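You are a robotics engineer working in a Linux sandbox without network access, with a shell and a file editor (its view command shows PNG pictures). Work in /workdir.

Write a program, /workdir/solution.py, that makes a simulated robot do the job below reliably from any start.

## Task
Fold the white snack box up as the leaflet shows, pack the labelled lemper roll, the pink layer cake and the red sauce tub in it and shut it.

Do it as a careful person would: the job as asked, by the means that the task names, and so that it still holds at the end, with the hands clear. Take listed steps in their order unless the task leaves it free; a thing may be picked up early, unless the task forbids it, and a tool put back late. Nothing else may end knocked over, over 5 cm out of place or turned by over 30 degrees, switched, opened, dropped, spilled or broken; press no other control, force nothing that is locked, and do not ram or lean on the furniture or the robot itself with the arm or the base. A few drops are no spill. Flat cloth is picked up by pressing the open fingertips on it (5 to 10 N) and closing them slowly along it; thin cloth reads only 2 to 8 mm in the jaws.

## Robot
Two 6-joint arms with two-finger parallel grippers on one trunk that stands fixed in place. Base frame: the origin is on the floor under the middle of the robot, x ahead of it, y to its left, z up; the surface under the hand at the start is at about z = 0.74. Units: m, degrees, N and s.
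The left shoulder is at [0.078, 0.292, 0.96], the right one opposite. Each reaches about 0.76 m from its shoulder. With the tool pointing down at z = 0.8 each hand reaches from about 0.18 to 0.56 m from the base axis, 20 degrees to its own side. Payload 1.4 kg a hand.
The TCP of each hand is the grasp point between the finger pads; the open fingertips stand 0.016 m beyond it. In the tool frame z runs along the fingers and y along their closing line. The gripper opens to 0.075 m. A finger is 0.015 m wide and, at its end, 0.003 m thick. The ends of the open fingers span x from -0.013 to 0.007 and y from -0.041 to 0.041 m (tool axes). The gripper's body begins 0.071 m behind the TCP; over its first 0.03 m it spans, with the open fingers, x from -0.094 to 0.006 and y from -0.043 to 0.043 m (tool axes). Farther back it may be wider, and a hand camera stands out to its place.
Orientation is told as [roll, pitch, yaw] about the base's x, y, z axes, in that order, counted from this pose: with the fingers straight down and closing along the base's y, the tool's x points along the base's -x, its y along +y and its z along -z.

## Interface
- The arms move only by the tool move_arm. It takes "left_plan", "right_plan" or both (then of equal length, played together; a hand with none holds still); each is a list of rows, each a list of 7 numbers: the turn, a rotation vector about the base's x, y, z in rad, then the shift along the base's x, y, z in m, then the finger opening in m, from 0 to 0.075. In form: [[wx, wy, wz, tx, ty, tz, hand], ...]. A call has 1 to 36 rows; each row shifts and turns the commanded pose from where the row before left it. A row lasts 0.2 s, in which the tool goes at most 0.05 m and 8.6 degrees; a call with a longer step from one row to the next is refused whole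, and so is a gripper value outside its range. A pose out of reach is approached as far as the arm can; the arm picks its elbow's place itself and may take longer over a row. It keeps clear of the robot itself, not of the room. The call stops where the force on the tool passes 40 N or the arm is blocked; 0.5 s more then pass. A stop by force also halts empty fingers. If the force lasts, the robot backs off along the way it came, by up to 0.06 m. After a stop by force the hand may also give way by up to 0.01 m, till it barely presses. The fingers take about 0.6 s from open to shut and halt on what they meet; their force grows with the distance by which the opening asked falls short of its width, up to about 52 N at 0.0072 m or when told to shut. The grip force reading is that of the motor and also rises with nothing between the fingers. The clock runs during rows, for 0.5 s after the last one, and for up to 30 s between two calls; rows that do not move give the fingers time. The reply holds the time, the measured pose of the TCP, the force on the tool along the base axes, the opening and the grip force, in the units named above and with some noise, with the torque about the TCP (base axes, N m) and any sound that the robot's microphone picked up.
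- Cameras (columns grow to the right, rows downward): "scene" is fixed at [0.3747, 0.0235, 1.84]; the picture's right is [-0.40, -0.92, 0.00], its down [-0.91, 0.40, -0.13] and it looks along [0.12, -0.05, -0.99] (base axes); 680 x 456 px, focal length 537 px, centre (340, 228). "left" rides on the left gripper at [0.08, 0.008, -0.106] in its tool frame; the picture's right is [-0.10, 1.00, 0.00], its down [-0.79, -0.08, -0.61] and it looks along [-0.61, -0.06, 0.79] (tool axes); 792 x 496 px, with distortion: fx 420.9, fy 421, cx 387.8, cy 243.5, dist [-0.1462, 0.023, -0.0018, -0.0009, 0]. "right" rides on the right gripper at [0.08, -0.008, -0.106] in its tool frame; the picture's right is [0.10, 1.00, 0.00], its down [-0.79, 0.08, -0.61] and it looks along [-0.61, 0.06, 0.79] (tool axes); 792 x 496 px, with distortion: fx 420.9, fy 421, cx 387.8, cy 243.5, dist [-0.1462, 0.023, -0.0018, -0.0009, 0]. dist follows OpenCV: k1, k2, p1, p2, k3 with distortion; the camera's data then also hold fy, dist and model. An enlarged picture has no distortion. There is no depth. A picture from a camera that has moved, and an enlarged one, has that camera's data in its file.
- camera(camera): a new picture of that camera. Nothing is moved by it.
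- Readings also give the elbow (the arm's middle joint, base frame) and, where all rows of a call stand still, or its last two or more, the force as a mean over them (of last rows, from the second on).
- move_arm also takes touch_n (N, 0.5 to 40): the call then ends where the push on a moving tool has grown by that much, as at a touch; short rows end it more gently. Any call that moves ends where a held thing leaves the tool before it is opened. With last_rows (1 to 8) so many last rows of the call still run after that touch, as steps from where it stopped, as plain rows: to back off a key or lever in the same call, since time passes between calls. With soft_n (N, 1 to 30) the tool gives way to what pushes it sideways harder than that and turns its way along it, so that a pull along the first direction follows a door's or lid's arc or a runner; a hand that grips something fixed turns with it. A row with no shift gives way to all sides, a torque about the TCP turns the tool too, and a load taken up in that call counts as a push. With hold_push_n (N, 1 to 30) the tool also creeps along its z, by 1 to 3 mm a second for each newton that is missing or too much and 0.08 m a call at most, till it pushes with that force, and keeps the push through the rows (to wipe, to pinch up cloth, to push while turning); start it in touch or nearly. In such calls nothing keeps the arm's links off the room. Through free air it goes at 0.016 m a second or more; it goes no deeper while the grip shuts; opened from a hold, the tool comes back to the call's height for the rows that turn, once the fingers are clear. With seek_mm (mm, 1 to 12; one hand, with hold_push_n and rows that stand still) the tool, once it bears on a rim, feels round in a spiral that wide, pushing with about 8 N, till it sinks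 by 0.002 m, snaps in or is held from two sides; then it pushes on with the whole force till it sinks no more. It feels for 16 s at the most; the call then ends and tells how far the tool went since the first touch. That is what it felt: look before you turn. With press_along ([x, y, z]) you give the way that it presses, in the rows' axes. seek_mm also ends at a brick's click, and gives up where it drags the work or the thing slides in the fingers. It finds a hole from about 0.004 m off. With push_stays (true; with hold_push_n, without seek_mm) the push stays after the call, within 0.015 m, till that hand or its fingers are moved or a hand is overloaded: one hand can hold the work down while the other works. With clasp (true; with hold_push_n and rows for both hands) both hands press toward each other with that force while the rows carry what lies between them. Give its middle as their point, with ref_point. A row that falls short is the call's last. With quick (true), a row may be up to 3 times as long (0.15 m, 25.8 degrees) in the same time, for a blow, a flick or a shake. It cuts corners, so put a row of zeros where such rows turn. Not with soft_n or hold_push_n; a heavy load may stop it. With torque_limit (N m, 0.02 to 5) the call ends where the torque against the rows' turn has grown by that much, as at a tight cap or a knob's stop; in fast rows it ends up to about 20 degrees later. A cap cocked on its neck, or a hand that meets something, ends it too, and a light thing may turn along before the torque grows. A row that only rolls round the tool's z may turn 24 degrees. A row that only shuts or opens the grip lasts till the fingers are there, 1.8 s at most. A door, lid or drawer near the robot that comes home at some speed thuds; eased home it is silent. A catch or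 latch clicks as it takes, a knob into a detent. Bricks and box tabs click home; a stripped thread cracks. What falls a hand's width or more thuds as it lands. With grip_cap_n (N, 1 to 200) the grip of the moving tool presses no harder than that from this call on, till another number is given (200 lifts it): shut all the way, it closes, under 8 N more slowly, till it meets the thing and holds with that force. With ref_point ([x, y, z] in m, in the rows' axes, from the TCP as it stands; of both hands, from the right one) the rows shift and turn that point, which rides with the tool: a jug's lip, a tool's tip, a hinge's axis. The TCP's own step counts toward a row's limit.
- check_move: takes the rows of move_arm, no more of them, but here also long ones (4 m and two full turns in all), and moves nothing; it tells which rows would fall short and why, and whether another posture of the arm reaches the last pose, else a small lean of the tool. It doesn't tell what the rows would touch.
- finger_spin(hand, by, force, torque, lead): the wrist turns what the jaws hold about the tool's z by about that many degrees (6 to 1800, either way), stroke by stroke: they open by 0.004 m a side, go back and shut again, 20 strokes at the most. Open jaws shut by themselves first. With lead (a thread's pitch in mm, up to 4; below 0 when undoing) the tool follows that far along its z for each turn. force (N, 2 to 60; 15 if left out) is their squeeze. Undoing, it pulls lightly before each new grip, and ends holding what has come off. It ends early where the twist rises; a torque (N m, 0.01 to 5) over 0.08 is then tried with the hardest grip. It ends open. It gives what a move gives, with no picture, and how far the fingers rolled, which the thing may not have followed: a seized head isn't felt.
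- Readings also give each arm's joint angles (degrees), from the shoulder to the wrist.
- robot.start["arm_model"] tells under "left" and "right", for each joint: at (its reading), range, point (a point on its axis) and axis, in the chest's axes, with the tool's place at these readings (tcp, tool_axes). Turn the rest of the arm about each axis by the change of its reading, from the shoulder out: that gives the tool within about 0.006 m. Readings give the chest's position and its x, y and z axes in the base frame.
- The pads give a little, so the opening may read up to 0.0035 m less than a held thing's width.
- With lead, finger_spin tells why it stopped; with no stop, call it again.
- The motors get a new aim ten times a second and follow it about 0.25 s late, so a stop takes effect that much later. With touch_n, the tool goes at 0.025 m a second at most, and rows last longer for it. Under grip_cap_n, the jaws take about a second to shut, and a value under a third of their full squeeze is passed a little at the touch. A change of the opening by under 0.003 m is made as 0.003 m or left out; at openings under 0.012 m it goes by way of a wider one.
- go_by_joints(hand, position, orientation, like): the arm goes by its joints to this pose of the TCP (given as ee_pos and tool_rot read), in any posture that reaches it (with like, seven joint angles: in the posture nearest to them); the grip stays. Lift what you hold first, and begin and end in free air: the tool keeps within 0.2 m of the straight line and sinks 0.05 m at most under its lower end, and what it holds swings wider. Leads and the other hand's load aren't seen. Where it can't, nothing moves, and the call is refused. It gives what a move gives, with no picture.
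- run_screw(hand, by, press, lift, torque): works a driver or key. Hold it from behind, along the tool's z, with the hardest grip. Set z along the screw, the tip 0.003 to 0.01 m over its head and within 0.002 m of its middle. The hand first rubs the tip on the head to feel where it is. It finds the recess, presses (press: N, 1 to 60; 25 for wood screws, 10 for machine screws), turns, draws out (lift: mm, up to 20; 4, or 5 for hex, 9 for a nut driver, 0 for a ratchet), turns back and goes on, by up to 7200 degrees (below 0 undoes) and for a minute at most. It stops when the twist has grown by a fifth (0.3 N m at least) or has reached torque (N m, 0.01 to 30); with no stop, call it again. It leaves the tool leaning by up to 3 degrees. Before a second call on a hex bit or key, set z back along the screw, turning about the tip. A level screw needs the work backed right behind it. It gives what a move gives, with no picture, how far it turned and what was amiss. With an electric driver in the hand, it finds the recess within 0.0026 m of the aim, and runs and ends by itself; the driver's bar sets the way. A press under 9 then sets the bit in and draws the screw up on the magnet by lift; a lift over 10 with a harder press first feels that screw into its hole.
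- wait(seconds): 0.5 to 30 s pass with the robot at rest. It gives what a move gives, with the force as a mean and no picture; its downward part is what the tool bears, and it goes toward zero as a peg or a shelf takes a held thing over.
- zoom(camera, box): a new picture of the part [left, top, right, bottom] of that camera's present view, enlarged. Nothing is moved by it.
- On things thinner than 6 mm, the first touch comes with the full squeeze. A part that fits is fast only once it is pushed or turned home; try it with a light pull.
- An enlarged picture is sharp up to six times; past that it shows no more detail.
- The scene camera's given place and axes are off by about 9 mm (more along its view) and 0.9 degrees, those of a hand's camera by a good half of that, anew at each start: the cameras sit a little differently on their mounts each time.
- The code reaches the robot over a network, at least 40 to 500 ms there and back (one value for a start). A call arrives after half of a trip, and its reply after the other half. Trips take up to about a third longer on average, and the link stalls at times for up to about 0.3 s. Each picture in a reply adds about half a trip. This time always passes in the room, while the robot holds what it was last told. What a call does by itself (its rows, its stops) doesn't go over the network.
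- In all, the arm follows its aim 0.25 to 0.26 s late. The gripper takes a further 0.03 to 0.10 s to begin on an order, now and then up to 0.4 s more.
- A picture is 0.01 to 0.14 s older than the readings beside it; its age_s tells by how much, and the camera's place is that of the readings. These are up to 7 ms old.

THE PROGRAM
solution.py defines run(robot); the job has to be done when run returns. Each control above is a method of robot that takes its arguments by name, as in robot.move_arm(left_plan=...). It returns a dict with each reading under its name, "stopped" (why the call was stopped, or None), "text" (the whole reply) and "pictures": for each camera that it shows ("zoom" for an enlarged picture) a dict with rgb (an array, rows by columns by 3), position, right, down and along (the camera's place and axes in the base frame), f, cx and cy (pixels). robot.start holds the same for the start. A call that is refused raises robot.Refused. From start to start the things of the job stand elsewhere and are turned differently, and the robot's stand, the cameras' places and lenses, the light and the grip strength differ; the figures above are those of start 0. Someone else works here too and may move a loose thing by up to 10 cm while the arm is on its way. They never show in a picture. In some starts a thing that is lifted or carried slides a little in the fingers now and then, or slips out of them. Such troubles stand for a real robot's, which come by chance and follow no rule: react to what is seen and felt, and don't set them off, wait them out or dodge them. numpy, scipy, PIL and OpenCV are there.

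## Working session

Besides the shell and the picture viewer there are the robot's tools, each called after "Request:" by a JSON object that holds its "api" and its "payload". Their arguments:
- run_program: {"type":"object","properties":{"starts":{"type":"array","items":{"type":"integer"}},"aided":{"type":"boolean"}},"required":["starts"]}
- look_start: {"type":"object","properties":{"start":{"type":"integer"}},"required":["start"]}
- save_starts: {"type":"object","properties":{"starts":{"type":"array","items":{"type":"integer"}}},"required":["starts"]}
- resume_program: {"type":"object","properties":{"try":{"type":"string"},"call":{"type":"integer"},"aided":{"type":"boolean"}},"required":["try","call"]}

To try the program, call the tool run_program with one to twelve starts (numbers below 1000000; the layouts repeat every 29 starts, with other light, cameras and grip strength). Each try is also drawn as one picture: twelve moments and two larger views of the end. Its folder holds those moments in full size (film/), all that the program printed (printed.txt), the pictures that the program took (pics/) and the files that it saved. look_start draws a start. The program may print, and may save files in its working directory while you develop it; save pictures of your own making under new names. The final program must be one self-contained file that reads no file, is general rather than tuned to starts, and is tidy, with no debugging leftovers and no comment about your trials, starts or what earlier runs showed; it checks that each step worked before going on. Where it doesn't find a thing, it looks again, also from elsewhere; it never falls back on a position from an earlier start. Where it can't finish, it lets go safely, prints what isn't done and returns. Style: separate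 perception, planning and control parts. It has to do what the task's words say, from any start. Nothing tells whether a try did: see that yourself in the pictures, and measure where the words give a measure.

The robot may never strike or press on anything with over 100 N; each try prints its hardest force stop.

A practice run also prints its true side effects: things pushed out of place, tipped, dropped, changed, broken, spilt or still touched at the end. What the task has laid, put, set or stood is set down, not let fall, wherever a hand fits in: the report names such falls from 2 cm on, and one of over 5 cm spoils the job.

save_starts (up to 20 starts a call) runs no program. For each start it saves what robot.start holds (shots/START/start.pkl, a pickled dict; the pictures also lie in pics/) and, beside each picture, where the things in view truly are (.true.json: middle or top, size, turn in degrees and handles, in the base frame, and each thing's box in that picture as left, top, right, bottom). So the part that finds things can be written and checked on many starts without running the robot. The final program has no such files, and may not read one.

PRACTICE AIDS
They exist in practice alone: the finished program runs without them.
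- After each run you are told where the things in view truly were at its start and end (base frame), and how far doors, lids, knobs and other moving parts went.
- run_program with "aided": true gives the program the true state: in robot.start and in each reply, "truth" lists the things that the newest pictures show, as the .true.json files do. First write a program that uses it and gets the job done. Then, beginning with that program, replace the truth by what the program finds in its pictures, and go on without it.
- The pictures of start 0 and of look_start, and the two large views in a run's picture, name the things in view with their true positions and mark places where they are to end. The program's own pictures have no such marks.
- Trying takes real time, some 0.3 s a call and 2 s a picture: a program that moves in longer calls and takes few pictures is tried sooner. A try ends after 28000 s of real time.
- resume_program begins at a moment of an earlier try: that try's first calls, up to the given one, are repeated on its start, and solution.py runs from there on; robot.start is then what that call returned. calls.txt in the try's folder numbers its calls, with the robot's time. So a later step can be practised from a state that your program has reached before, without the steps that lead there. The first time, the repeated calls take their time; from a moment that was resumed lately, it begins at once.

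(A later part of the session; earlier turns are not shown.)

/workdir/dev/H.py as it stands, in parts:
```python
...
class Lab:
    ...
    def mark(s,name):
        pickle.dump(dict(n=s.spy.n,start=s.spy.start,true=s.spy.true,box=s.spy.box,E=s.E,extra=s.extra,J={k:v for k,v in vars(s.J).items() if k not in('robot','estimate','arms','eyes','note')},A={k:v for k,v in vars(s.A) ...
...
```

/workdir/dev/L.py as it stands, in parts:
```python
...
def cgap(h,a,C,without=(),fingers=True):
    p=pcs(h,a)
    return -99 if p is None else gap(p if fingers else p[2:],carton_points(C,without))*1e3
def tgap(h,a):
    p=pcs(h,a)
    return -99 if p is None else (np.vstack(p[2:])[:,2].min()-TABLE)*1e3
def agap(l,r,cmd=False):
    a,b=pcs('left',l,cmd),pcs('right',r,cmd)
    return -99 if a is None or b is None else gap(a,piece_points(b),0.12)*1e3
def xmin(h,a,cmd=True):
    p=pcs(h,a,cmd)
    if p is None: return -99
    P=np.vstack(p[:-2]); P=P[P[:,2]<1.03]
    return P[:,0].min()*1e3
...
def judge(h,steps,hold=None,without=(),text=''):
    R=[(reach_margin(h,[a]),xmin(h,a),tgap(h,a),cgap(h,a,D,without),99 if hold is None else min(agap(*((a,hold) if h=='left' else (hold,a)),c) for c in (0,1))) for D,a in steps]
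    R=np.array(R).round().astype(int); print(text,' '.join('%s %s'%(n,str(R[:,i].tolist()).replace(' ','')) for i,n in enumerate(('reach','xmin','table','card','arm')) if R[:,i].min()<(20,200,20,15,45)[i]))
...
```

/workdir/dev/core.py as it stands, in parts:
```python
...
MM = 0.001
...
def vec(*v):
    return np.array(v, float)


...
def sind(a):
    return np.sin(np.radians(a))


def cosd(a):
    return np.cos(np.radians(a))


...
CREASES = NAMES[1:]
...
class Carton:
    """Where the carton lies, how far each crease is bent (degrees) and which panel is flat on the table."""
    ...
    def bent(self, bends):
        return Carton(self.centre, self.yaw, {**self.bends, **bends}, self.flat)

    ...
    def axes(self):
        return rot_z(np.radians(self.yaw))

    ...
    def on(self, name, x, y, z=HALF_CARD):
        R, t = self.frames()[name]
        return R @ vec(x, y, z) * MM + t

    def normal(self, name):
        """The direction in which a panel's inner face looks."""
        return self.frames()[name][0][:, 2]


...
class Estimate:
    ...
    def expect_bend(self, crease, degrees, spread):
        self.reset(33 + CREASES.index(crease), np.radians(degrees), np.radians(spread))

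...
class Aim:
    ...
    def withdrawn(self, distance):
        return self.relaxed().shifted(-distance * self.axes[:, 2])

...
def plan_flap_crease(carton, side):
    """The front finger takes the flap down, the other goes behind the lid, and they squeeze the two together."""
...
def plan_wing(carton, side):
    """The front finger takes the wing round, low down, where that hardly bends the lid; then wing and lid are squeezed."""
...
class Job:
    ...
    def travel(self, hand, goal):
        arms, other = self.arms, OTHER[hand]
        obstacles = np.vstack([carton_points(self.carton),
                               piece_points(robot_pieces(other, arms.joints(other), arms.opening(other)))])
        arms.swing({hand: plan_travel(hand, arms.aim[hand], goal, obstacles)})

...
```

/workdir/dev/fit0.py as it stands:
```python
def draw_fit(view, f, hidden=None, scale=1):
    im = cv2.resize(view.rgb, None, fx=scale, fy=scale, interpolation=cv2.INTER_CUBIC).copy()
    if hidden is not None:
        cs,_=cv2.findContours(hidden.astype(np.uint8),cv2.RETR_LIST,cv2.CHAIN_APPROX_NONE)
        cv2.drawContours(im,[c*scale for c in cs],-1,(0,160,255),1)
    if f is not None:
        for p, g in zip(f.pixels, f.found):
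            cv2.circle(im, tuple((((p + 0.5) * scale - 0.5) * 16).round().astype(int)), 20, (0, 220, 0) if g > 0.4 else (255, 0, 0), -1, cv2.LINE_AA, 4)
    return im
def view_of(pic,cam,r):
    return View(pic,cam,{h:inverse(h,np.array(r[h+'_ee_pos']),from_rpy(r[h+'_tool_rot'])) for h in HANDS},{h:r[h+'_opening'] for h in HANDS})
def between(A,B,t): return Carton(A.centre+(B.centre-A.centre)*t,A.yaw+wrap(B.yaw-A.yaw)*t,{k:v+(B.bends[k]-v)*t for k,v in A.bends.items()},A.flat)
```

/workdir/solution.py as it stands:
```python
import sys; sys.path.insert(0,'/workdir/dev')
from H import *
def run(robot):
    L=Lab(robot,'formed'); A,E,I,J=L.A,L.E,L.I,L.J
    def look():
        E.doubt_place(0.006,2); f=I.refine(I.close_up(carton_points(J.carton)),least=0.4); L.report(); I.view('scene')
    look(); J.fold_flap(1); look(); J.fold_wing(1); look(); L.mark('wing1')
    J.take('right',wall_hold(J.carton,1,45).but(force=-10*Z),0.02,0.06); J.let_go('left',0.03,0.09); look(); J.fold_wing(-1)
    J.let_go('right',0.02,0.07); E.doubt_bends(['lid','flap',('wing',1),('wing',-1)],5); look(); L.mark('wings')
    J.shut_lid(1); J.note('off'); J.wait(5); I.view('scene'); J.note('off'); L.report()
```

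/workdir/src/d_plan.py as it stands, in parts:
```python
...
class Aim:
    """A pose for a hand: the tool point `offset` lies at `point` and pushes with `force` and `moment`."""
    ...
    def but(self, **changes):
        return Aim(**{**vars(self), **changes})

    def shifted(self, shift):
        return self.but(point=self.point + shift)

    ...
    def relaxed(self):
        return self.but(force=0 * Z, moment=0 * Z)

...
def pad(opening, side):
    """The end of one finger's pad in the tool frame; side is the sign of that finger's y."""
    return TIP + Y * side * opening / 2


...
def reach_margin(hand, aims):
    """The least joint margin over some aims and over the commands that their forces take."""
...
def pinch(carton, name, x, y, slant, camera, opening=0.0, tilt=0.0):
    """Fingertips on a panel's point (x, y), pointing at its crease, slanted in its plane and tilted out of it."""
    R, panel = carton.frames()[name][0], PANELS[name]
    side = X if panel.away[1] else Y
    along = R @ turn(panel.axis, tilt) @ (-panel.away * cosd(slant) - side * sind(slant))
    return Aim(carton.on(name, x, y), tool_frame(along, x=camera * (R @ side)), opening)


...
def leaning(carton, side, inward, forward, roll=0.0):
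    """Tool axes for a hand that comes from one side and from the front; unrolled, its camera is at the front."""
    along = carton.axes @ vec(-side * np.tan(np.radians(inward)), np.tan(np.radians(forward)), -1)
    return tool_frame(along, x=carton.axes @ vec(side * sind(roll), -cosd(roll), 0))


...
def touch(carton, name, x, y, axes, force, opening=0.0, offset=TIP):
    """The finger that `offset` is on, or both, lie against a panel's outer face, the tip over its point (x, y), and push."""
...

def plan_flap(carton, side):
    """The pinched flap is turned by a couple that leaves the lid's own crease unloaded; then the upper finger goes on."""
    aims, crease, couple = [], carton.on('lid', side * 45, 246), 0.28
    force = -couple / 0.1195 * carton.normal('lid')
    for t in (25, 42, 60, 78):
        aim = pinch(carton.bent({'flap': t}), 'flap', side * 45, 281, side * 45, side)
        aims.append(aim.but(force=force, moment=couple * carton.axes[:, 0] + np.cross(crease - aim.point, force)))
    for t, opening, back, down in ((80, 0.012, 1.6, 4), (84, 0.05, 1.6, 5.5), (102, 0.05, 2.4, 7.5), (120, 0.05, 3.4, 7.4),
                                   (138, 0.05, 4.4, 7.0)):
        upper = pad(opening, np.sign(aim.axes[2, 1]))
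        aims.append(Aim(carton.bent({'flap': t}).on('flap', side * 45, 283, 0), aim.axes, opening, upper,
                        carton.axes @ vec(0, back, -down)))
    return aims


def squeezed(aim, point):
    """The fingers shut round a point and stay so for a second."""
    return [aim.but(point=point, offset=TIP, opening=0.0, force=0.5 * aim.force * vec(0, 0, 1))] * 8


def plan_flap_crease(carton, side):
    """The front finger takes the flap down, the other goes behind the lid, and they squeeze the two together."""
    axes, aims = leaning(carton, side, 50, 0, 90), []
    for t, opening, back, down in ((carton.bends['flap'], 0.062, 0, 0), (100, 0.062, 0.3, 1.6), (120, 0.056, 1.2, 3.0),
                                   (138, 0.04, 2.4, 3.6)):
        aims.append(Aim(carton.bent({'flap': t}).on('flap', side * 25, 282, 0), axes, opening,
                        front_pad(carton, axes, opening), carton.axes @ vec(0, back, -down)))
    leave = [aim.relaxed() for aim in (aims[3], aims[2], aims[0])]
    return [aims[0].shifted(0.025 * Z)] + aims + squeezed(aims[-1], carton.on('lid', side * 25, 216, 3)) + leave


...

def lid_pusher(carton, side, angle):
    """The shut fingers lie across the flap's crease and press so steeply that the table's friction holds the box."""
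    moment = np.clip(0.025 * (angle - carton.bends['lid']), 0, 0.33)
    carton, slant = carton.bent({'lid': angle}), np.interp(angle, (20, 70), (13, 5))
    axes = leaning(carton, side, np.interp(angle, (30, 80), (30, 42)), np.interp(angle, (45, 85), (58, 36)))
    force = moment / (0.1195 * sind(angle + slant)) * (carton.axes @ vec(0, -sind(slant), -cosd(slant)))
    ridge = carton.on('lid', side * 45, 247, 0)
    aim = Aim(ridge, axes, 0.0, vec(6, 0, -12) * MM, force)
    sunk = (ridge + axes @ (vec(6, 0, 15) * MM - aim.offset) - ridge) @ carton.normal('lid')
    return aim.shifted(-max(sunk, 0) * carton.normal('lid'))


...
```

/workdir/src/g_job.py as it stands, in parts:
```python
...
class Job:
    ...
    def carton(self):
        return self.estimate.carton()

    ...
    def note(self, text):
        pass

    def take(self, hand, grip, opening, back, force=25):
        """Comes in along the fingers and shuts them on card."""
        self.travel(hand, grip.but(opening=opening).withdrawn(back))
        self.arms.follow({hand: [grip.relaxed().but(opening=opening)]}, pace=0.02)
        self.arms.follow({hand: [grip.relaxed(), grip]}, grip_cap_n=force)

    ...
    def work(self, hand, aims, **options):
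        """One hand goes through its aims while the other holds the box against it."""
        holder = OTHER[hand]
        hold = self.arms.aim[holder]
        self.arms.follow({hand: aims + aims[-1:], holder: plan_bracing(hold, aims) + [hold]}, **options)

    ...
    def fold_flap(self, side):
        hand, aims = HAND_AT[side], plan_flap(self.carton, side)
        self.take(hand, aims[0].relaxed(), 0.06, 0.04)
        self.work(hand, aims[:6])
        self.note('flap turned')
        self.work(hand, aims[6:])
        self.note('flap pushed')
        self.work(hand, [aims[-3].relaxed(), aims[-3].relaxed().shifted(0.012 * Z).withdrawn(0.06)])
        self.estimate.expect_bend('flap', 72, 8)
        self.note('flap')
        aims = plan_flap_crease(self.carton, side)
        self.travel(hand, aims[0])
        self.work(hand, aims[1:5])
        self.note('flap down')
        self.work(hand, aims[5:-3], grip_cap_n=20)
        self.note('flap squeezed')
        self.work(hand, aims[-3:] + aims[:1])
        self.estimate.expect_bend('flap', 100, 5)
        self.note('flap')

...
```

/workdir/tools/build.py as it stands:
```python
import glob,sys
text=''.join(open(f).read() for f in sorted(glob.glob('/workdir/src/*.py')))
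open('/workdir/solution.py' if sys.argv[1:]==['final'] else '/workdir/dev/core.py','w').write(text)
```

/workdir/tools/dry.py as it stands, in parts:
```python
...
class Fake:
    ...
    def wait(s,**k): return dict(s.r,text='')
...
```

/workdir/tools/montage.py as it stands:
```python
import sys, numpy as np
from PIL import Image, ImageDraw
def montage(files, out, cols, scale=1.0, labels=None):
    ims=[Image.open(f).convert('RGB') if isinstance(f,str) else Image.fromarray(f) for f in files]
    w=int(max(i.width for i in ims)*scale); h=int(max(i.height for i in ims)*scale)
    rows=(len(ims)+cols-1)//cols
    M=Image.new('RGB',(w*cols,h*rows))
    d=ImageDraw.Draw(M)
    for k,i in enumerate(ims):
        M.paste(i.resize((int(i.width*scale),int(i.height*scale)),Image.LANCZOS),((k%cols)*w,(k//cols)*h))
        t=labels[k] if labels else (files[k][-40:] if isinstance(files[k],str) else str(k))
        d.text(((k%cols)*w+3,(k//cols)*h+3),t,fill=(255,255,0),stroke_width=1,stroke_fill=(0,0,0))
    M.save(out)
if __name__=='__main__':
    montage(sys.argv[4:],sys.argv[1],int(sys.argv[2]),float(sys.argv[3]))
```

```bash
cd /workdir; python3 - <<'E'
s=open('src/d_plan.py').read()
old=s[s.index("def plan_flap("):s.index("def squeezed")]
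new='''def plan_flap(carton, side):
    """The pinched flap is turned by a couple that leaves the lid's own crease unloaded; then the upper finger goes on."""
    aims, crease, couple = [], carton.on('lid', side * 45, 246), 0.28
    force = -couple / 0.1195 * carton.normal('lid')
    for t in (22, 40, 58, 76):
        aim = pinch(carton.bent({'flap': t}), 'flap', side * 45, 291, side * 45, side)
        aims.append(aim.but(force=force, moment=couple * carton.axes[:, 0] + np.cross(crease - aim.point, force)))
    for t, opening, back, down in ((76, 0.0, 1.3, 6.0), (78, 0.012, 1.3, 6.2), (86, 0.05, 1.4, 6.4), (100, 0.05, 2.2, 6.2),
                                   (116, 0.05, 3.2, 5.8)):
        upper = pad(opening, np.sign(aim.axes[2, 1]))
        aims.append(Aim(carton.bent({'flap': t, 'lid': 6}).on('flap', side * 45, 291, 0), aim.axes, opening, upper,
                        carton.axes @ vec(0, back, -down)))
    return aims


'''
s=s.replace(old,new)
s=s.replace("""    for t, opening, back, down in ((carton.bends['flap'], 0.062, 0, 0), (100, 0.062, 0.3, 1.6), (120, 0.056, 1.2, 3.0),
                                   (138, 0.04, 2.4, 3.6)):
        aims.append(Aim(carton.bent({'flap': t}).on('flap', side * 25, 282, 0), axes, opening,""","""    for t, opening, back, down in ((carton.bends['flap'], 0.066, -0.2, 0.4), (90, 0.066, 0, 2.0), (115, 0.062, 2.2, 5.5),
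                                   (138, 0.044, 4.2, 5.2)):
        aims.append(Aim(carton.bent({'flap': t}).on('flap', side * 25, 288, 0), axes, opening,""")
s=s.replace("return [aims[0].shifted(0.025 * Z)] + aims + squeezed(aims[-1], carton.on('lid', side * 25, 216, 3)) + leave","over = aims[0].relaxed().shifted(0.015 * Z + 0.006 * carton.axes[:, 1])\n    return [over] + aims + squeezed(aims[-1], carton.on('lid', side * 25, 212, 3)) + leave")
s=s.replace("np.interp(angle, (45, 85), (58, 36)))","np.interp(angle, (42, 80), (57, 34)))")
open('src/d_plan.py','w').write(s)
s=open('src/g_job.py').read()
s=s.replace("self.take(hand, aims[0].relaxed(), 0.06, 0.04)\n        self.work(hand, aims[:6])\n        self.note('flap turned')\n        self.work(hand, aims[6:])","self.take(hand, aims[0].relaxed(), 0.06, 0.04, 35)\n        self.work(hand, aims[:4])\n        self.note('flap turned')\n        self.work(hand, aims[4:7])\n        self.note('opened')\n        self.work(hand, aims[7:])")
s=s.replace("self.estimate.expect_bend('flap', 72, 8)","self.estimate.expect_bend('flap', 60, 8)")
open('src/g_job.py','w').write(s)
E
python3 tools/dry.py
```

```text
dry ok 42 calls 437 rows!! line [7] xmin 167 arms 30
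!! line [7] xmin 176 arms 30
```

Request:
{"api": "resume_program", "payload": {"try": "runs/055_start28", "call": 134, "aided": true}}

```text
start 28: the program crashed; ended at 435 s after 51 calls; force stops 0; side effects: sb box lid is still touched; picture: runs/059_start28/film.png
truly, at the start (base frame, m): white snack box middle [0.458, -0.008, 0.741], turned 179.0 degrees; labelled lemper roll middle [0.538, 0.311, 0.757], turned -80.0 degrees; white snack box inside top [0.458, -0.012, 0.743], turned 179.0 degrees; pink layer cake middle [0.326, 0.187, 0.751], turned 53.0 degrees; red sauce tub middle [0.518, -0.384, 0.753], turned -85.0 degrees; white snack box right lid wing middle [0.343, -0.192, 0.741], turned to 0.0 degrees (shut 90.0, open 0.0); white snack box right back ear middle [0.334, -0.097, 0.741], turned to 0.0 degrees (shut 90.0, open 0.0); white snack box lid middle [0.454, -0.194, 0.741], turned to -0.0 degrees (shut 90.0, open 0.0); white snack box back wall middle [0.456, -0.102, 0.741], turned to -0.0 degrees (shut 90.0, open 0.0); white snack box tuck flap middle [0.452, -0.283, 0.741], turned to -0.0 degrees (shut 90.0, open 0.0); white snack box right front ear middle [0.338, 0.088, 0.741], turned to -0.0 degrees (shut 90.0, open 0.0); white snack box right outer wall middle [0.327, -0.005, 0.741], turned to 0.0 degrees (shut 90.0, open 0.0); white snack box right wall top middle [0.292, -0.004, 0.741], turned to 0.0 degrees (shut 90.0, open 0.0); white snack box right inner wall middle [0.256, -0.003, 0.741], turned to 0.0 degrees (shut 90.0, open 0.0); white snack box left lid wing middle [0.565, -0.197, 0.741], turned to 0.0 degrees (shut 90.0, open 0.0); white snack box front wall middle [0.461, 0.086, 0.741], turned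 to 0.0 degrees (shut 90.0, open 0.0)
truly, at the end (base frame, m): white snack box middle [0.458, -0.018, 0.741], turned -103.0 degrees; labelled lemper roll middle [0.538, 0.311, 0.757], turned -80.0 degrees; white snack box inside top [0.462, -0.019, 0.743], turned -103.0 degrees; pink layer cake middle [0.327, 0.188, 0.751], turned 55.0 degrees; red sauce tub middle [0.518, -0.384, 0.753], turned -85.0 degrees; white snack box lid middle [0.458, -0.018, 0.813], turned to 83.0 degrees (shut 90.0, open 0.0); white snack box tuck flap middle [0.389, -0.002, 0.792], turned to 70.8 degrees (shut 90.0, open 0.0); white snack box right wall top middle [0.437, -0.111, 0.807], turned to 87.9 degrees (shut 90.0, open 0.0); white snack box front wall middle [0.399, -0.004, 0.774], turned to 91.1 degrees (shut 90.0, open 0.0); white snack box right lid wing middle [0.436, -0.103, 0.788], turned to 88.9 degrees (shut 90.0, open 0.0); white snack box right front ear middle [0.404, -0.103, 0.772], turned to 89.6 degrees (shut 90.0, open 0.0); white snack box right inner wall middle [0.437, -0.107, 0.775], turned to 91.5 degrees (shut 90.0, open 0.0); white snack box right outer wall middle [0.436, -0.114, 0.774], turned to 89.6 degrees (shut 90.0, open 0.0); white snack box back wall middle [0.517, -0.032, 0.774], turned to 91.2 degrees (shut 90.0, open 0.0); white snack box left front ear middle [0.447, 0.082, 0.772], turned to 89.6 degrees (shut 90.0, open 0.0); white snack box left wall top middle [0.479, 0.075, 0.807], turned to 89.8 degrees (shut 90.0, open 0.0)
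truly, parts that move: white snack box right lid wing turns from 90 (shut) to 0 (open) degrees: 0 at the start, 0 to 172 on the way, 88.9 at the end; white snack box right back ear turns from 90 (shut) to 0 (open) degrees: 0 at the start, 0 to 0 on the way, 0 at the end; white snack box lid turns from 90 (shut) to 0 (open) degrees: -0 at the start, -5.3 to 86.1 on the way, 83 at the end; white snack box back wall turns from 90 (shut) to 0 (open) degrees: -0 at the start, -0 to 91.2 on the way, 91.2 at the end; white snack box tuck flap turns from 90 (shut) to 0 (open) degrees: -0 at the start, -0 to 172 on the way, 70.8 at the end; white snack box right front ear turns from 90 (shut) to 0 (open) degrees: -0 at the start, -0 to 89.6 on the way, 89.6 at the end; white snack box right outer wall turns from 90 (shut) to 0 (open) degrees: 0 at the start, 0 to 89.6 on the way, 89.6 at the end; white snack box right wall top turns from 90 (shut) to 0 (open) degrees: 0 at the start, 0 to 87.9 on the way, 87.9 at the end
-0.7 w-=88.8
   est [455.5  -6.3] -91.7 box [455  -9 741] yaw -92.0 tilt 0 | front=88.0 back=89.3 lid=0.8 flap=92.1 fe+=90.0 be+=90.0 o+=90.0 r+=90.0 i+=90.0 w+=95.8 fe-=90.1 be-=90.1 o-=90.3 r-=89.7 i-=89.6 w-=99.5
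MARK wings 168
#170 lid 0 l(-140,22,143)F(-1,0,1)o63 r(47,66,189)F(-1,0,-0)o0 box d(3,-0,-0) | front=89.0?
#171 lid 6 l(-140,22,143)F(-1,0,1)o63 r(45,55,190)F(1,-2,-3)o0 box d(3,-0,-0) | lid=3.9
#172 lid 14 l(-140,22,143)F(-1,-0,1)o63 r(45,38,188)F(-0,-1,-6)o0 box d(3,-0,-0) | back=91.2 lid=10.8
#173 lid 24 l(-140,22,143)F(-1,-0,1)o63 r(45,21,183)F(0,-2,-5)o0 box d(3,-0,-0) | lid=18.7
#174 lid 36 l(-141,22,143)F(-1,0,1)o63 r(45,-1,171)F(-0,-1,-4)o0 box d(3,-0,-0) | lid=31.8
#175 lid 48 l(-141,22,143)F(-1,0,1)o63 r(47,-29,144)F(0,-0,-3)o0 box d(4,-1,-0) | lid=50.2 w+=88.2
#177 guided 48 l(-46,-52,119)F(1,1,-1)o0 r(48,-30,142)F(-0,-0,-3)o0 box d(7,1,-3) | lid=51.2
#178 guided 48 l(-45,-42,115)F(-0,0,-0)o0 r(49,-31,141)F(-1,0,-3)o0 box d(11,7,-7) | lid=52.2 flap=95.0
#179 guided 60 l(-45,-47,98)F(0,1,-0)o0 r(49,-38,130)F(-0,-1,-2)o0 box d(12,6,-9) | lid=60.6
#180 guided 72 l(-45,-53,83)F(0,1,-0)o0 r(49,-45,116)F(-1,-1,-2)o0 box d(12,4,-10) | lid=70.9 flap=90.8
#182 shut l(-74,-86,104)F(-3,-2,2)o0 r(45,-50,94)F(-2,-0,-5)o0 box d(12,2,-11) | front=90.9 lid=84.6 flap=67.2 w+=89.0
#183 press l(-74,-86,104)F(-3,-2,2)o0 r(45,-50,94)F(-1,-1,-7)o0 box d(12,2,-11) | lid=85.3 flap=64.7
#184 press l(-74,-86,104)F(-3,-2,2)o0 r(45,-49,93)F(-0,-1,-12)o0 box d(12,2,-11) | lid=86.1 flap=57.5
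  NOTE 185 stops so far: 1
  NOTE 185 stopped in row 5 (right hand): the arm was blocked; the commanded pose is now the measured one
Traceback (most recent call last):
  File "solution.py", line 10, in run
    J.shut_lid(1); J.note('off'); J.wait(5); I.view('scene'); J.note('off'); L.report()
    ~~~~~~~~~~^^^
  File "/workdir/dev/core.py", line 1367, in shut_lid
    arms.follow({hand: [shut.but(force=-press * Z)]})
    ~~~~~~~~~~~^^^^^^^^^^^^^^^^^^^^^^^^^^^^^^^^^^^^^^
  File "/workdir/dev/core.py", line 1094, in follow
    self.play(steps, **options)
    ~~~~~~~~~^^^^^^^^^^^^^^^^^^
  File "/workdir/dev/core.py", line 1132, in play
    raise Stopped(stop)
core.Stopped: stopped in row 5 (right hand): the arm was blocked; the commanded pose is now the measured one
```

```bash
cd /workdir; head -24 runs/059_start28/printed.txt | cut -c1-260
```

```text
   est [450.9  -5.1] -91.1 box [451  -9 741] yaw -92.0 tilt 0 | front=88.0 back=89.2 flap=1.3 fe+=90.0 be+=90.0 o+=90.0 r+=90.0 i+=90.0 w+=0.8 fe-=90.0 be-=90.0 o-=90.1 r-=89.9 i-=89.9 w-=1.5
#140 flap turned l(-94,-42,67)F(-0,2,-14)o9 r(47,25,198)F(2,0,2)o2 box d(4,2,0) | front=89.2 back=88.9 lid=-1.0 flap=75.9 fe+=89.5? be+=89.5? o+=89.6? r+=87.9 i+=91.4? w+=1.4 fe-=90.0 be-=90.0 o-=90.4 r-=90.3 i-=90.1 w-=1.3
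#141 opened l(-94,-42,67)F(-0,2,-13)o9 r(48,7,175)F(1,-1,-5)o50 box d(4,2,0) | back=89.7 lid=7.6 flap=104.9
#142 flap pushed l(-94,-42,67)F(-0,2,-13)o9 r(48,17,165)F(1,1,-5)o50 box d(4,2,0) | lid=6.2 flap=123.8
#143 flap l(-94,-42,67)F(-0,2,-13)o9 r(87,-32,209)F(2,-3,1)o50 box d(4,2,0) | lid=0.1 flap=64.4
#145 flap down l(-94,-41,67)F(-0,2,-13)o9 r(31,51,152)F(-0,2,-4)o45 box d(4,2,0) | back=88.8 lid=-4.6 flap=150.9
#146 flap squeezed l(-94,-41,67)F(-0,2,-13)o9 r(30,59,144)F(-0,0,-2)o8 box d(4,2,0) | back=89.6 lid=2.2 flap=172.0
#147 flap l(-94,-41,67)F(-0,2,-13)o9 r(25,36,224)F(-0,0,-0)o65 box d(4,2,0) | lid=-1.4 flap=92.5
   est [453.1  -5. ] -91.0 box [453  -9 741] yaw -91.0 tilt 0 | front=88.0 back=89.2 flap=98.1 fe+=90.0 be+=90.0 o+=90.0 r+=90.0 i+=90.0 w+=0.8 fe-=90.0 be-=90.0 o-=90.1 r-=89.9 i-=89.9 w-=1.6
#151 wing pushed l(-94,-43,67)F(-0,2,-13)o9 r(62,46,114)F(-2,1,0)o42 box d(4,1,-0) tilt1 | lid=-5.3 w+=138.8
#152 wing squeezed l(-94,-43,67)F(-0,2,-13)o9 r(56,62,111)F(-2,1,-1)o7 box d(4,1,-0) | lid=0.3 w+=172.0 o-=89.8
#153 wing l(-94,-42,67)F(-0,2,-13)o9 r(140,25,143)F(0,1,1)o63 box d(3,1,-0) | w+=87.2
   est [454.1  -5. ] -90.9 box [454  -8 742] yaw -91.0 tilt 0 | front=88.0 back=89.2 lid=-0.7 flap=97.1 fe+=90.0 be+=90.0 o+=90.0 r+=90.0 i+=90.0 w+=100.0 fe-=90.0 be-=90.0 o-=90.1 r-=89.9 i-=89.9 w-=1.5
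MARK wing1 155
   est [452.5  -4.5] -91.4 box [454  -8 742] yaw -92.0 tilt 0 | front=88.0 back=89.3 flap=95.8 fe+=90.0 be+=90.0 o+=90.0 r+=90.0 i+=90.0 w+=97.7 fe-=90.0 be-=90.2 o-=90.0 r-=89.8 i-=89.7 w-=1.5
#163 wing pushed l(-59,45,113)F(1,1,1)o42 r(47,-58,37)F(-1,0,-12)o2 box d(5,3,-2) | front=88.0 lid=-4.0 w-=138.3
#164 wing squeezed l(-54,62,110)F(1,0,-0)o7 r(47,-58,37)F(-1,0,-12)o3 box d(4,3,-1) | lid=0.5 w-=172.0
#165 wing l(-138,26,142)F(-1,-0,1)o63 r(47,-58,37)F(-1,0,-12)o3 box d(5,3,-1) | lid=-0.7 w-=88.8
   est [455.5  -6.3] -91.7 box [455  -9 741] yaw -92.0 tilt 0 | front=88.0 back=89.3 lid=0.8 flap=92.1 fe+=90.0 be+=90.0 o+=90.0 r+=90.0 i+=90.0 w+=95.8 fe-=90.1 be-=90.1 o-=90.3 r-=89.7 i-=89.6 w-=99.5
MARK wings 168
#170 lid 0 l(-140,22,143)F(-1,0,1)o63 r(47,66,189)F(-1,0,-0)o0 box d(3,-0,-0) | front=89.0?
#171 lid 6 l(-140,22,143)F(-1,0,1)o63 r(45,55,190)F(1,-2,-3)o0 box d(3,-0,-0) | lid=3.9
#172 lid 14 l(-140,22,143)F(-1,-0,1)o63 r(45,38,188)F(-0,-1,-6)o0 box d(3,-0,-0) | back=91.2 lid=10.8
#173 lid 24 l(-140,22,143)F(-1,-0,1)o63 r(45,21,183)F(0,-2,-5)o0 box d(3,-0,-0) | lid=18.7
```

View /workdir/runs/059_start28/film.png

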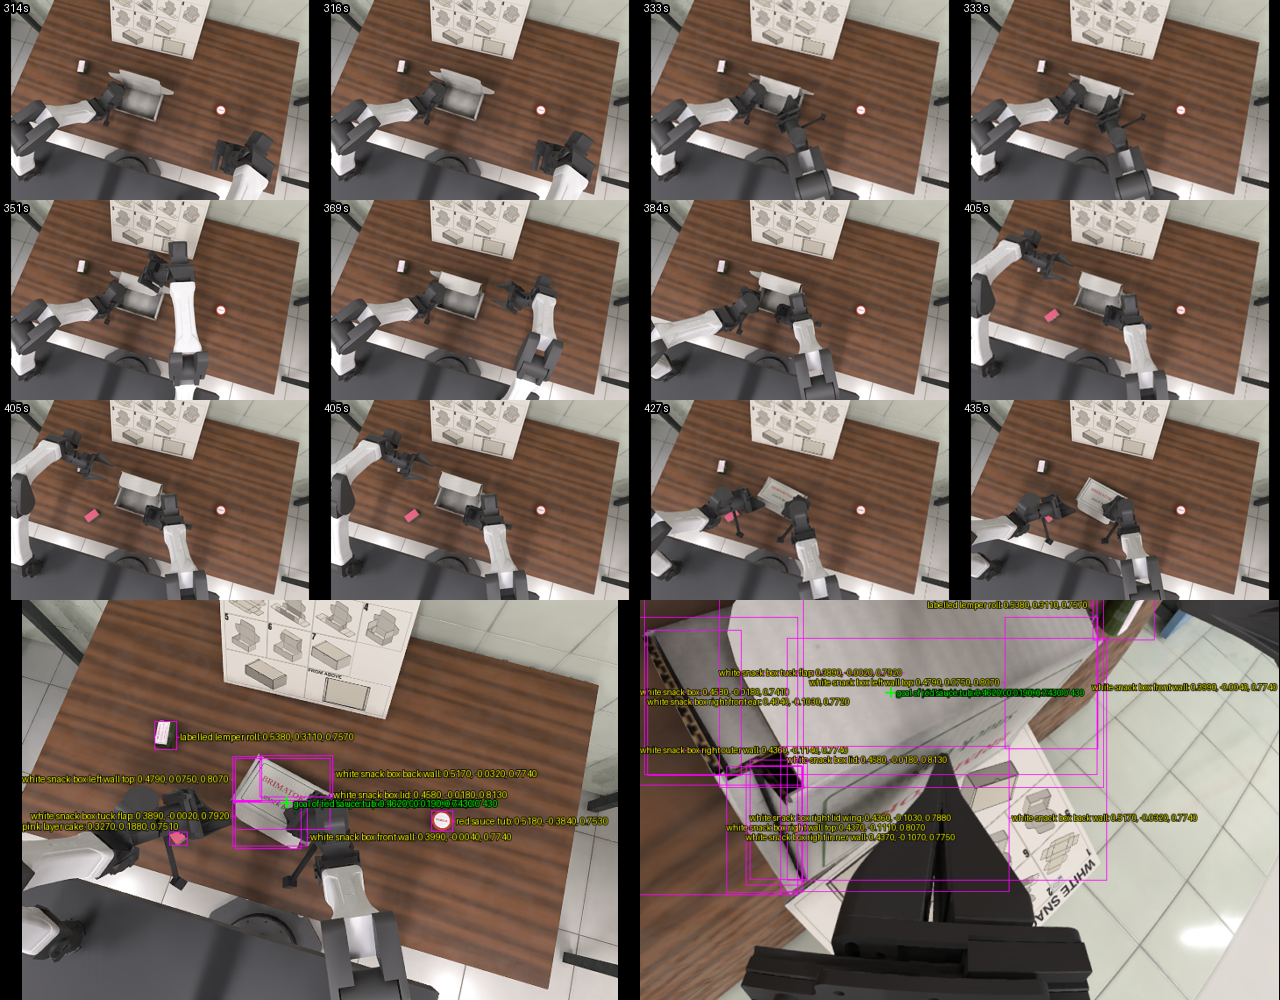

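```bash
cd /workdir; cat > solution.py <<'E'
import sys; sys.path.insert(0,'/workdir/dev')
from H import *
def run(robot):
    L=Lab(robot,'wing1'); A,E,I,J=L.A,L.E,L.I,L.J
    for secs in (5,15,60):
        aims=plan_flap_crease(J.carton.bent({'flap':90}),1)
        J.travel('right',aims[0]); J.work('right',aims[1:-3],grip_cap_n=20)
        for k in range(max(secs//30,1)): J.wait(min(secs,30))
        J.note('held %d'%secs)
        J.work('right',aims[-3:]+aims[:1]); J.note('flap')
    J.wait(20); J.note('later')
    for secs in (10,):
        aims=plan_wing(J.carton,1); J.travel('right',aims[4].withdrawn(0.04)); J.work('right',aims[4:-4],grip_cap_n=20); J.wait(secs); J.note('held'); J.work('right',aims[-4:]); J.note('wing')
    L.mark('wing1')
E
python3 tools/dry.py
```

```text
dry ok 12 calls 186 rows
```

Request:
{"api": "resume_program", "payload": {"try": "runs/059_start28", "call": 155, "aided": true}}

```text
start 28: the program ran to its end; ended at 530 s after 18 calls; force stops 0; side effects: sb box left side is still touched; sb box left inner is still touched; sb box left roll is still touched; picture: runs/060_start28/film.png
truly, at the start (base frame, m): white snack box middle [0.458, -0.008, 0.741], turned 179.0 degrees; labelled lemper roll middle [0.538, 0.311, 0.757], turned -80.0 degrees; white snack box inside top [0.458, -0.012, 0.743], turned 179.0 degrees; pink layer cake middle [0.326, 0.187, 0.751], turned 53.0 degrees; red sauce tub middle [0.518, -0.384, 0.753], turned -85.0 degrees; white snack box right lid wing middle [0.343, -0.192, 0.741], turned to 0.0 degrees (shut 90.0, open 0.0); white snack box right back ear middle [0.334, -0.097, 0.741], turned to 0.0 degrees (shut 90.0, open 0.0); white snack box lid middle [0.454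, -0.194, 0.741], turned to -0.0 degrees (shut 90.0, open 0.0); white snack box back wall middle [0.456, -0.102, 0.741], turned to -0.0 degrees (shut 90.0, open 0.0); white snack box tuck flap middle [0.452, -0.283, 0.741], turned to -0.0 degrees (shut 90.0, open 0.0); white snack box right front ear middle [0.338, 0.088, 0.741], turned to -0.0 degrees (shut 90.0, open 0.0); white snack box right outer wall middle [0.327, -0.005, 0.741], turned to 0.0 degrees (shut 90.0, open 0.0); white snack box right wall top middle [0.292, -0.004, 0.741], turned to 0.0 degrees (shut 90.0, open 0.0); white snack box right inner wall middle [0.256, -0.003, 0.741], turned to 0.0 degrees (shut 90.0, open 0.0); white snack box left lid wing middle [0.565, -0.197, 0.741], turned to 0.0 degrees (shut 90.0, open 0.0); white snack box front wall middle [0.461, 0.086, 0.741], turned to 0.0 degrees (shut 90.0, open 0.0)
truly, at the end (base frame, m): white snack box middle [0.454, -0.008, 0.742], turned -92.0 degrees; labelled lemper roll middle [0.538, 0.311, 0.757], turned -80.0 degrees; white snack box inside top [0.458, -0.008, 0.743], turned -92.0 degrees; pink layer cake middle [0.327, 0.188, 0.751], turned 55.0 degrees; white snack box left outer wall middle [0.457, 0.09, 0.774], turned to 90.0 degrees (shut 90.0, open 0.0); white snack box left inner wall middle [0.457, 0.084, 0.774], turned to 89.8 degrees (shut 90.0, open 0.0); white snack box left back ear middle [0.491, 0.086, 0.773], turned to 89.6 degrees (shut 90.0, open 0.0); white snack box left wall top middle [0.457, 0.087, 0.806], turned to 90.6 degrees (shut 90.0, open 0.0); white snack box left front ear middle [0.422, 0.088, 0.773], turned to 89.6 degrees (shut 90.0, open 0.0); white snack box right lid wing middle [0.492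, -0.09, 0.868], turned to 103.1 degrees (shut 90.0, open 0.0); white snack box back wall middle [0.516, -0.01, 0.774], turned to 89.1 degrees (shut 90.0, open 0.0); white snack box left lid wing middle [0.52, 0.102, 0.867], turned to 1.2 degrees (shut 90.0, open 0.0); white snack box front wall middle [0.392, -0.006, 0.774], turned to 89.5 degrees (shut 90.0, open 0.0); white snack box right wall top middle [0.451, -0.103, 0.807], turned to 87.8 degrees (shut 90.0, open 0.0); white snack box right outer wall middle [0.451, -0.106, 0.774], turned to 89.6 degrees (shut 90.0, open 0.0); white snack box right inner wall middle [0.451, -0.099, 0.775], turned to 91.5 degrees (shut 90.0, open 0.0)
truly, parts that move: white snack box right lid wing turns from 90 (shut) to 0 (open) degrees: 0 at the start, 0 to 172 on the way, 103.1 at the end; white snack box right back ear turns from 90 (shut) to 0 (open) degrees: 0 at the start, 0 to 0 on the way, 0 at the end; white snack box lid turns from 90 (shut) to 0 (open) degrees: -0 at the start, -5.3 to 7.6 on the way, 0.9 at the end; white snack box back wall turns from 90 (shut) to 0 (open) degrees: -0 at the start, -0 to 89.8 on the way, 89.1 at the end; white snack box tuck flap turns from 90 (shut) to 0 (open) degrees: -0 at the start, -0 to 172 on the way, 104.5 at the end; white snack box right front ear turns from 90 (shut) to 0 (open) degrees: -0 at the start, -0 to -0 on the way, -0 at the end; white snack box right outer wall turns from 90 (shut) to 0 (open) degrees: 0 at the start, 0 to 89.6 on the way, 89.6 at the end; white snack box right wall top turns from 90 (shut) to 0 (open) degrees: 0 at the start, 0 to 87.9 on the way, 87.8 at the end
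#158 held 5 l(-94,-43,67)F(-0,2,-13)o9 r(32,57,137)F(-0,0,-0)o9 box d(4,-1,-1) | front=89.4? back=89.7 lid=1.3 flap=172.0 fe+=89.5? be+=89.5? o+=89.6? r+=87.9 i+=91.5? w+=84.7 fe-=89.6 be-=89.6 o-=89.9 r-=90.7 i-=89.8 w-=1.3
#159 flap l(-94,-43,67)F(-0,2,-13)o9 r(26,29,205)F(-0,-0,-1)o66 box d(4,-1,-1) | lid=-1.4 flap=103.3
#162 held 15 l(-94,-43,67)F(-0,2,-13)o9 r(32,58,135)F(0,-0,0)o9 box d(4,-1,-1) | lid=0.5 flap=172.0 w+=80.1
#163 flap l(-94,-43,67)F(-0,2,-13)o9 r(25,29,206)F(-0,-0,-1)o66 box d(4,-1,-1) | lid=-1.4 flap=104.5
#167 held 60 l(-94,-43,67)F(-0,2,-13)o9 r(32,57,136)F(-0,0,-0)o9 box d(4,-1,-1) | lid=1.5 flap=172.0 w+=79.0
#168 flap l(-94,-43,67)F(-0,2,-13)o9 r(26,29,205)F(-0,-0,-1)o66 box d(4,-1,-1) | lid=-1.2 flap=104.5
#169 later l(-95,-43,67)F(-0,2,-13)o9 r(26,30,205)F(-0,-0,-0)o66 box d(4,-1,-1) | 
#172 held l(-95,-43,67)F(-0,2,-13)o9 r(54,60,112)F(-1,1,-1)o6 box d(3,-0,-1) | back=89.0 lid=0.9 w+=172.0
#173 wing l(-95,-43,67)F(-0,2,-13)o9 r(140,25,142)F(0,0,1)o63 box d(3,-0,-1) | w+=103.1
MARK wing1 173
```

```bash
cd /workdir; python3 - <<'E'
s=open('src/d_plan.py').read()
old=s[s.index("def lid_pusher("):]
new='''def lid_pusher(carton, side, angle, x=14, inward=42):
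    """The shut fingers lie across the flap's crease and press so steeply that the table's friction holds the box."""
    moment = np.clip(0.025 * (angle - carton.bends['lid']), 0, 0.33)
    carton, slant = carton.bent({'lid': angle}), np.interp(angle, (20, 70), (13, 5))
    axes = leaning(carton, side, inward, np.interp(angle, (42, 80), (57, 34)))
    force = moment / (0.1195 * sind(angle + slant)) * (carton.axes @ vec(0, -sind(slant), -cosd(slant)))
    aim = Aim(carton.on('lid', side * x, 247, 0), axes, 0.0, vec(6, 0, -12) * MM, force)
    sunk = axes @ (vec(6, 0, 15) * MM - aim.offset) @ carton.normal('lid')
    return aim.shifted(-max(sunk, 0) * carton.normal('lid'))


def flap_guide(carton, side, reach, force, x=4, inward=62, forward=52, roll=0):
    return touch(carton, 'flap', side * x, 246 + reach, leaning(carton, side, inward, forward, roll), force)
'''
s=s.replace(old,new); open('src/d_plan.py','w').write(s)
E
cat > /tmp/t.py <<'E'
import sys; sys.path.insert(0,'/workdir/dev')
from L import *
C=Carton((0.45,0),270).bent({k:90 for k in CREASES}).bent({'flap':104,'lid':0,('wing',1):96,('wing',-1):96})
for inw in (35,45,55):
    T=(0,6,14,25,40,50,60,72,82,90)
    judge('right',[(C.bent({'lid':t}),lid_pusher(C,1,t,10,inw)) for t in T],None,('lid','flap'),'push %d'%inw)
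    for gi,gf,gr in ((62,52,0),(70,55,0),(62,52,-40),(62,52,-70),(70,60,-70),(66,55,-90),(62,52,40),(62,52,80)):
        R=[]
        for t,f,b in ((48,100,40),(48,114,40),(60,114,34),(72,112,25)):
            D=C.bent({'lid':t,'flap':f}); g=flap_guide(D,-1,b,1.6,2,gi,gf,gr); p=lid_pusher(C,1,t,10,inw)
            R.append((reach_margin('left',[g]),xmin('left',g),tgap('left',g),cgap('left',g,D,('flap',)),min(agap(g,p,c) for c in (0,1))))
        print('   ',gi,gf,gr,np.array(R).min(0).round())
E
python3 /tmp/t.py
```

```text
push 35 card [21,23,25,31,38,36,34,31,18,9]
    62 52 0 [ 25. 223.  67.   1.  11.]
    70 55 0 [ 15. 223.  56.  -1.  14.]
    62 52 -40 [ 22. 222.  63.   1.  10.]
    62 52 -70 [ 19. 226.  45.   1.   9.]
    70 60 -70 [  6. 221.  37.   3.  11.]
    66 55 -90 [ 11. 236.  25.   3.  10.]
    62 52 40 [ 30. 237.  32.   1.   9.]
    62 52 80 [ 24. 196.  44.   5.  -2.]
push 45 card [14,16,19,23,28,25,23,22,17,8]
    62 52 0 [ 25. 223.  67.   1.   7.]
    70 55 0 [ 15. 223.  56.  -1.  10.]
    62 52 -40 [ 22. 222.  63.   1.   7.]
    62 52 -70 [ 19. 226.  45.   1.   8.]
    70 60 -70 [  6. 221.  37.   3.   9.]
    66 55 -90 [ 11. 236.  25.   3.   6.]
    62 52 40 [ 30. 237.  32.   1.   5.]
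    62 52 80 [ 24. 196.  44.   5.  -0.]
push 55 card [5,7,10,14,17,14,11,10,10,5]
    62 52 0 [ 25. 223.  67.   1.   3.]
    70 55 0 [ 15. 223.  56.  -1.   6.]
    62 52 -40 [ 22. 222.  63.   1.   3.]
    62 52 -70 [ 19. 226.  45.   1.   3.]
    70 60 -70 [  6. 221.  37.   3.   4.]
    66 55 -90 [ 11. 236.  25.   3.   2.]
    62 52 40 [ 30. 237.  32.   1.   1.]
    62 52 80 [ 24. 196.  44.   5.   1.]
```

```bash
cd /workdir; cat > /tmp/t.py <<'E'
import sys; sys.path.insert(0,'/workdir/dev')
from L import *
C=Carton((0.45,0),270).bent({k:90 for k in CREASES}).bent({'flap':104,'lid':0,('wing',1):96,('wing',-1):96})
for inw,px in ((20,15),(32,15),(20,25),(32,25)):
    T=(0,6,14,25,40,50,60,72,82,90)
    judge('right',[(C.bent({'lid':t}),lid_pusher(C,1,t,px,inw)) for t in T],None,('lid','flap'),'push %d %d'%(inw,px))
    for gi,gf,gr in ((62,52,0),(70,55,0),(70,48,0),(72,50,-30),(70,50,-60)):
        R=[]
        for t,f,b in ((50,100,42),(50,112,42),(60,112,38),(69,112,32)):
            D=C.bent({'lid':t,'flap':f}); g=flap_guide(D,-1,b,1.6,2,gi,gf,gr); p=lid_pusher(C,1,t,px,inw); p=p.but(force=p.force-g.force)
            R.append((reach_margin('left',[g]),xmin('left',g),tgap('left',g),cgap('left',g,D,('flap','lid')),min(agap(g,p,c) for c in (0,1))))
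        print('   ',gi,gf,gr,np.array(R).min(0).round(),np.array(R)[:,-1].round(),np.array(R)[:,-2].round())
E
python3 /tmp/t.py
```

```text
push 20 15 card [24,27,32,42,52,51,50,36,22,12]
    62 52 0 [ 26. 225.  66.   7.  14.] [20. 16. 17. 14.] [16.  9.  7.  7.]
    70 55 0 [ 15. 224.  56.   6.  17.] [23. 20. 17. 17.] [10.  6.  6.  6.]
    70 48 0 [ 21. 224.  57.   4.  18.] [22. 23. 21. 18.] [8. 6. 5. 4.]
    72 50 -30 [ 16. 221.  50.   4.  20.] [20. 21. 21. 20.] [11.  6.  4.  4.]
    70 50 -60 [ 16. 222.  38.   5.  17.] [20. 18. 20. 17.] [11.  6.  5.  5.]
push 32 15 card [19,21,25,32,42,40,39,32,20,10]
    62 52 0 [ 26. 225.  66.   7.  10.] [18. 14. 13. 10.] [16.  9.  7.  7.]
    70 55 0 [ 15. 224.  56.   6.  14.] [21. 18. 14. 15.] [10.  6.  6.  6.]
    70 48 0 [ 21. 224.  57.   4.  16.] [22. 22. 18. 16.] [8. 6. 5. 4.]
    72 50 -30 [ 16. 221.  50.   4.  17.] [21. 21. 19. 17.] [11.  6.  4.  4.]
    70 50 -60 [ 16. 222.  38.   5.  15.] [20. 18. 17. 15.] [11.  6.  5.  5.]
push 20 25 card [27,31,38,47,47,47,48,36,22,11]
    62 52 0 [ 26. 225.  66.   7.  21.] [27. 21. 22. 21.] [16.  9.  7.  7.]
    70 55 0 [ 15. 224.  56.   6.  22.] [30. 28. 24. 22.] [10.  6.  6.  6.]
    70 48 0 [ 21. 224.  57.   4.  26.] [26. 27. 29. 26.] [8. 6. 5. 4.]
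    72 50 -30 [ 16. 221.  50.   4.  23.] [23. 24. 30. 28.] [11.  6.  4.  4.]
    70 50 -60 [ 16. 222.  38.   5.  22.] [22. 25. 27. 25.] [11.  6.  5.  5.]
push 32 25 card [18,22,27,38,42,41,43,32,19,9]
    62 52 0 [ 26. 225.  66.   7.  17.] [25. 19. 20. 17.] [16.  9.  7.  7.]
    70 55 0 [ 15. 224.  56.   6.  19.] [28. 26. 22. 19.] [10.  6.  6.  6.]
    70 48 0 [ 21. 224.  57.   4.  24.] [27. 28. 26. 24.] [8. 6. 5. 4.]
    72 50 -30 [ 16. 221.  50.   4.  24.] [24. 25. 27. 25.] [11.  6.  4.  4.]
    70 50 -60 [ 16. 222.  38.   5.  23.] [23. 26. 25. 23.] [11.  6.  5.  5.]
```

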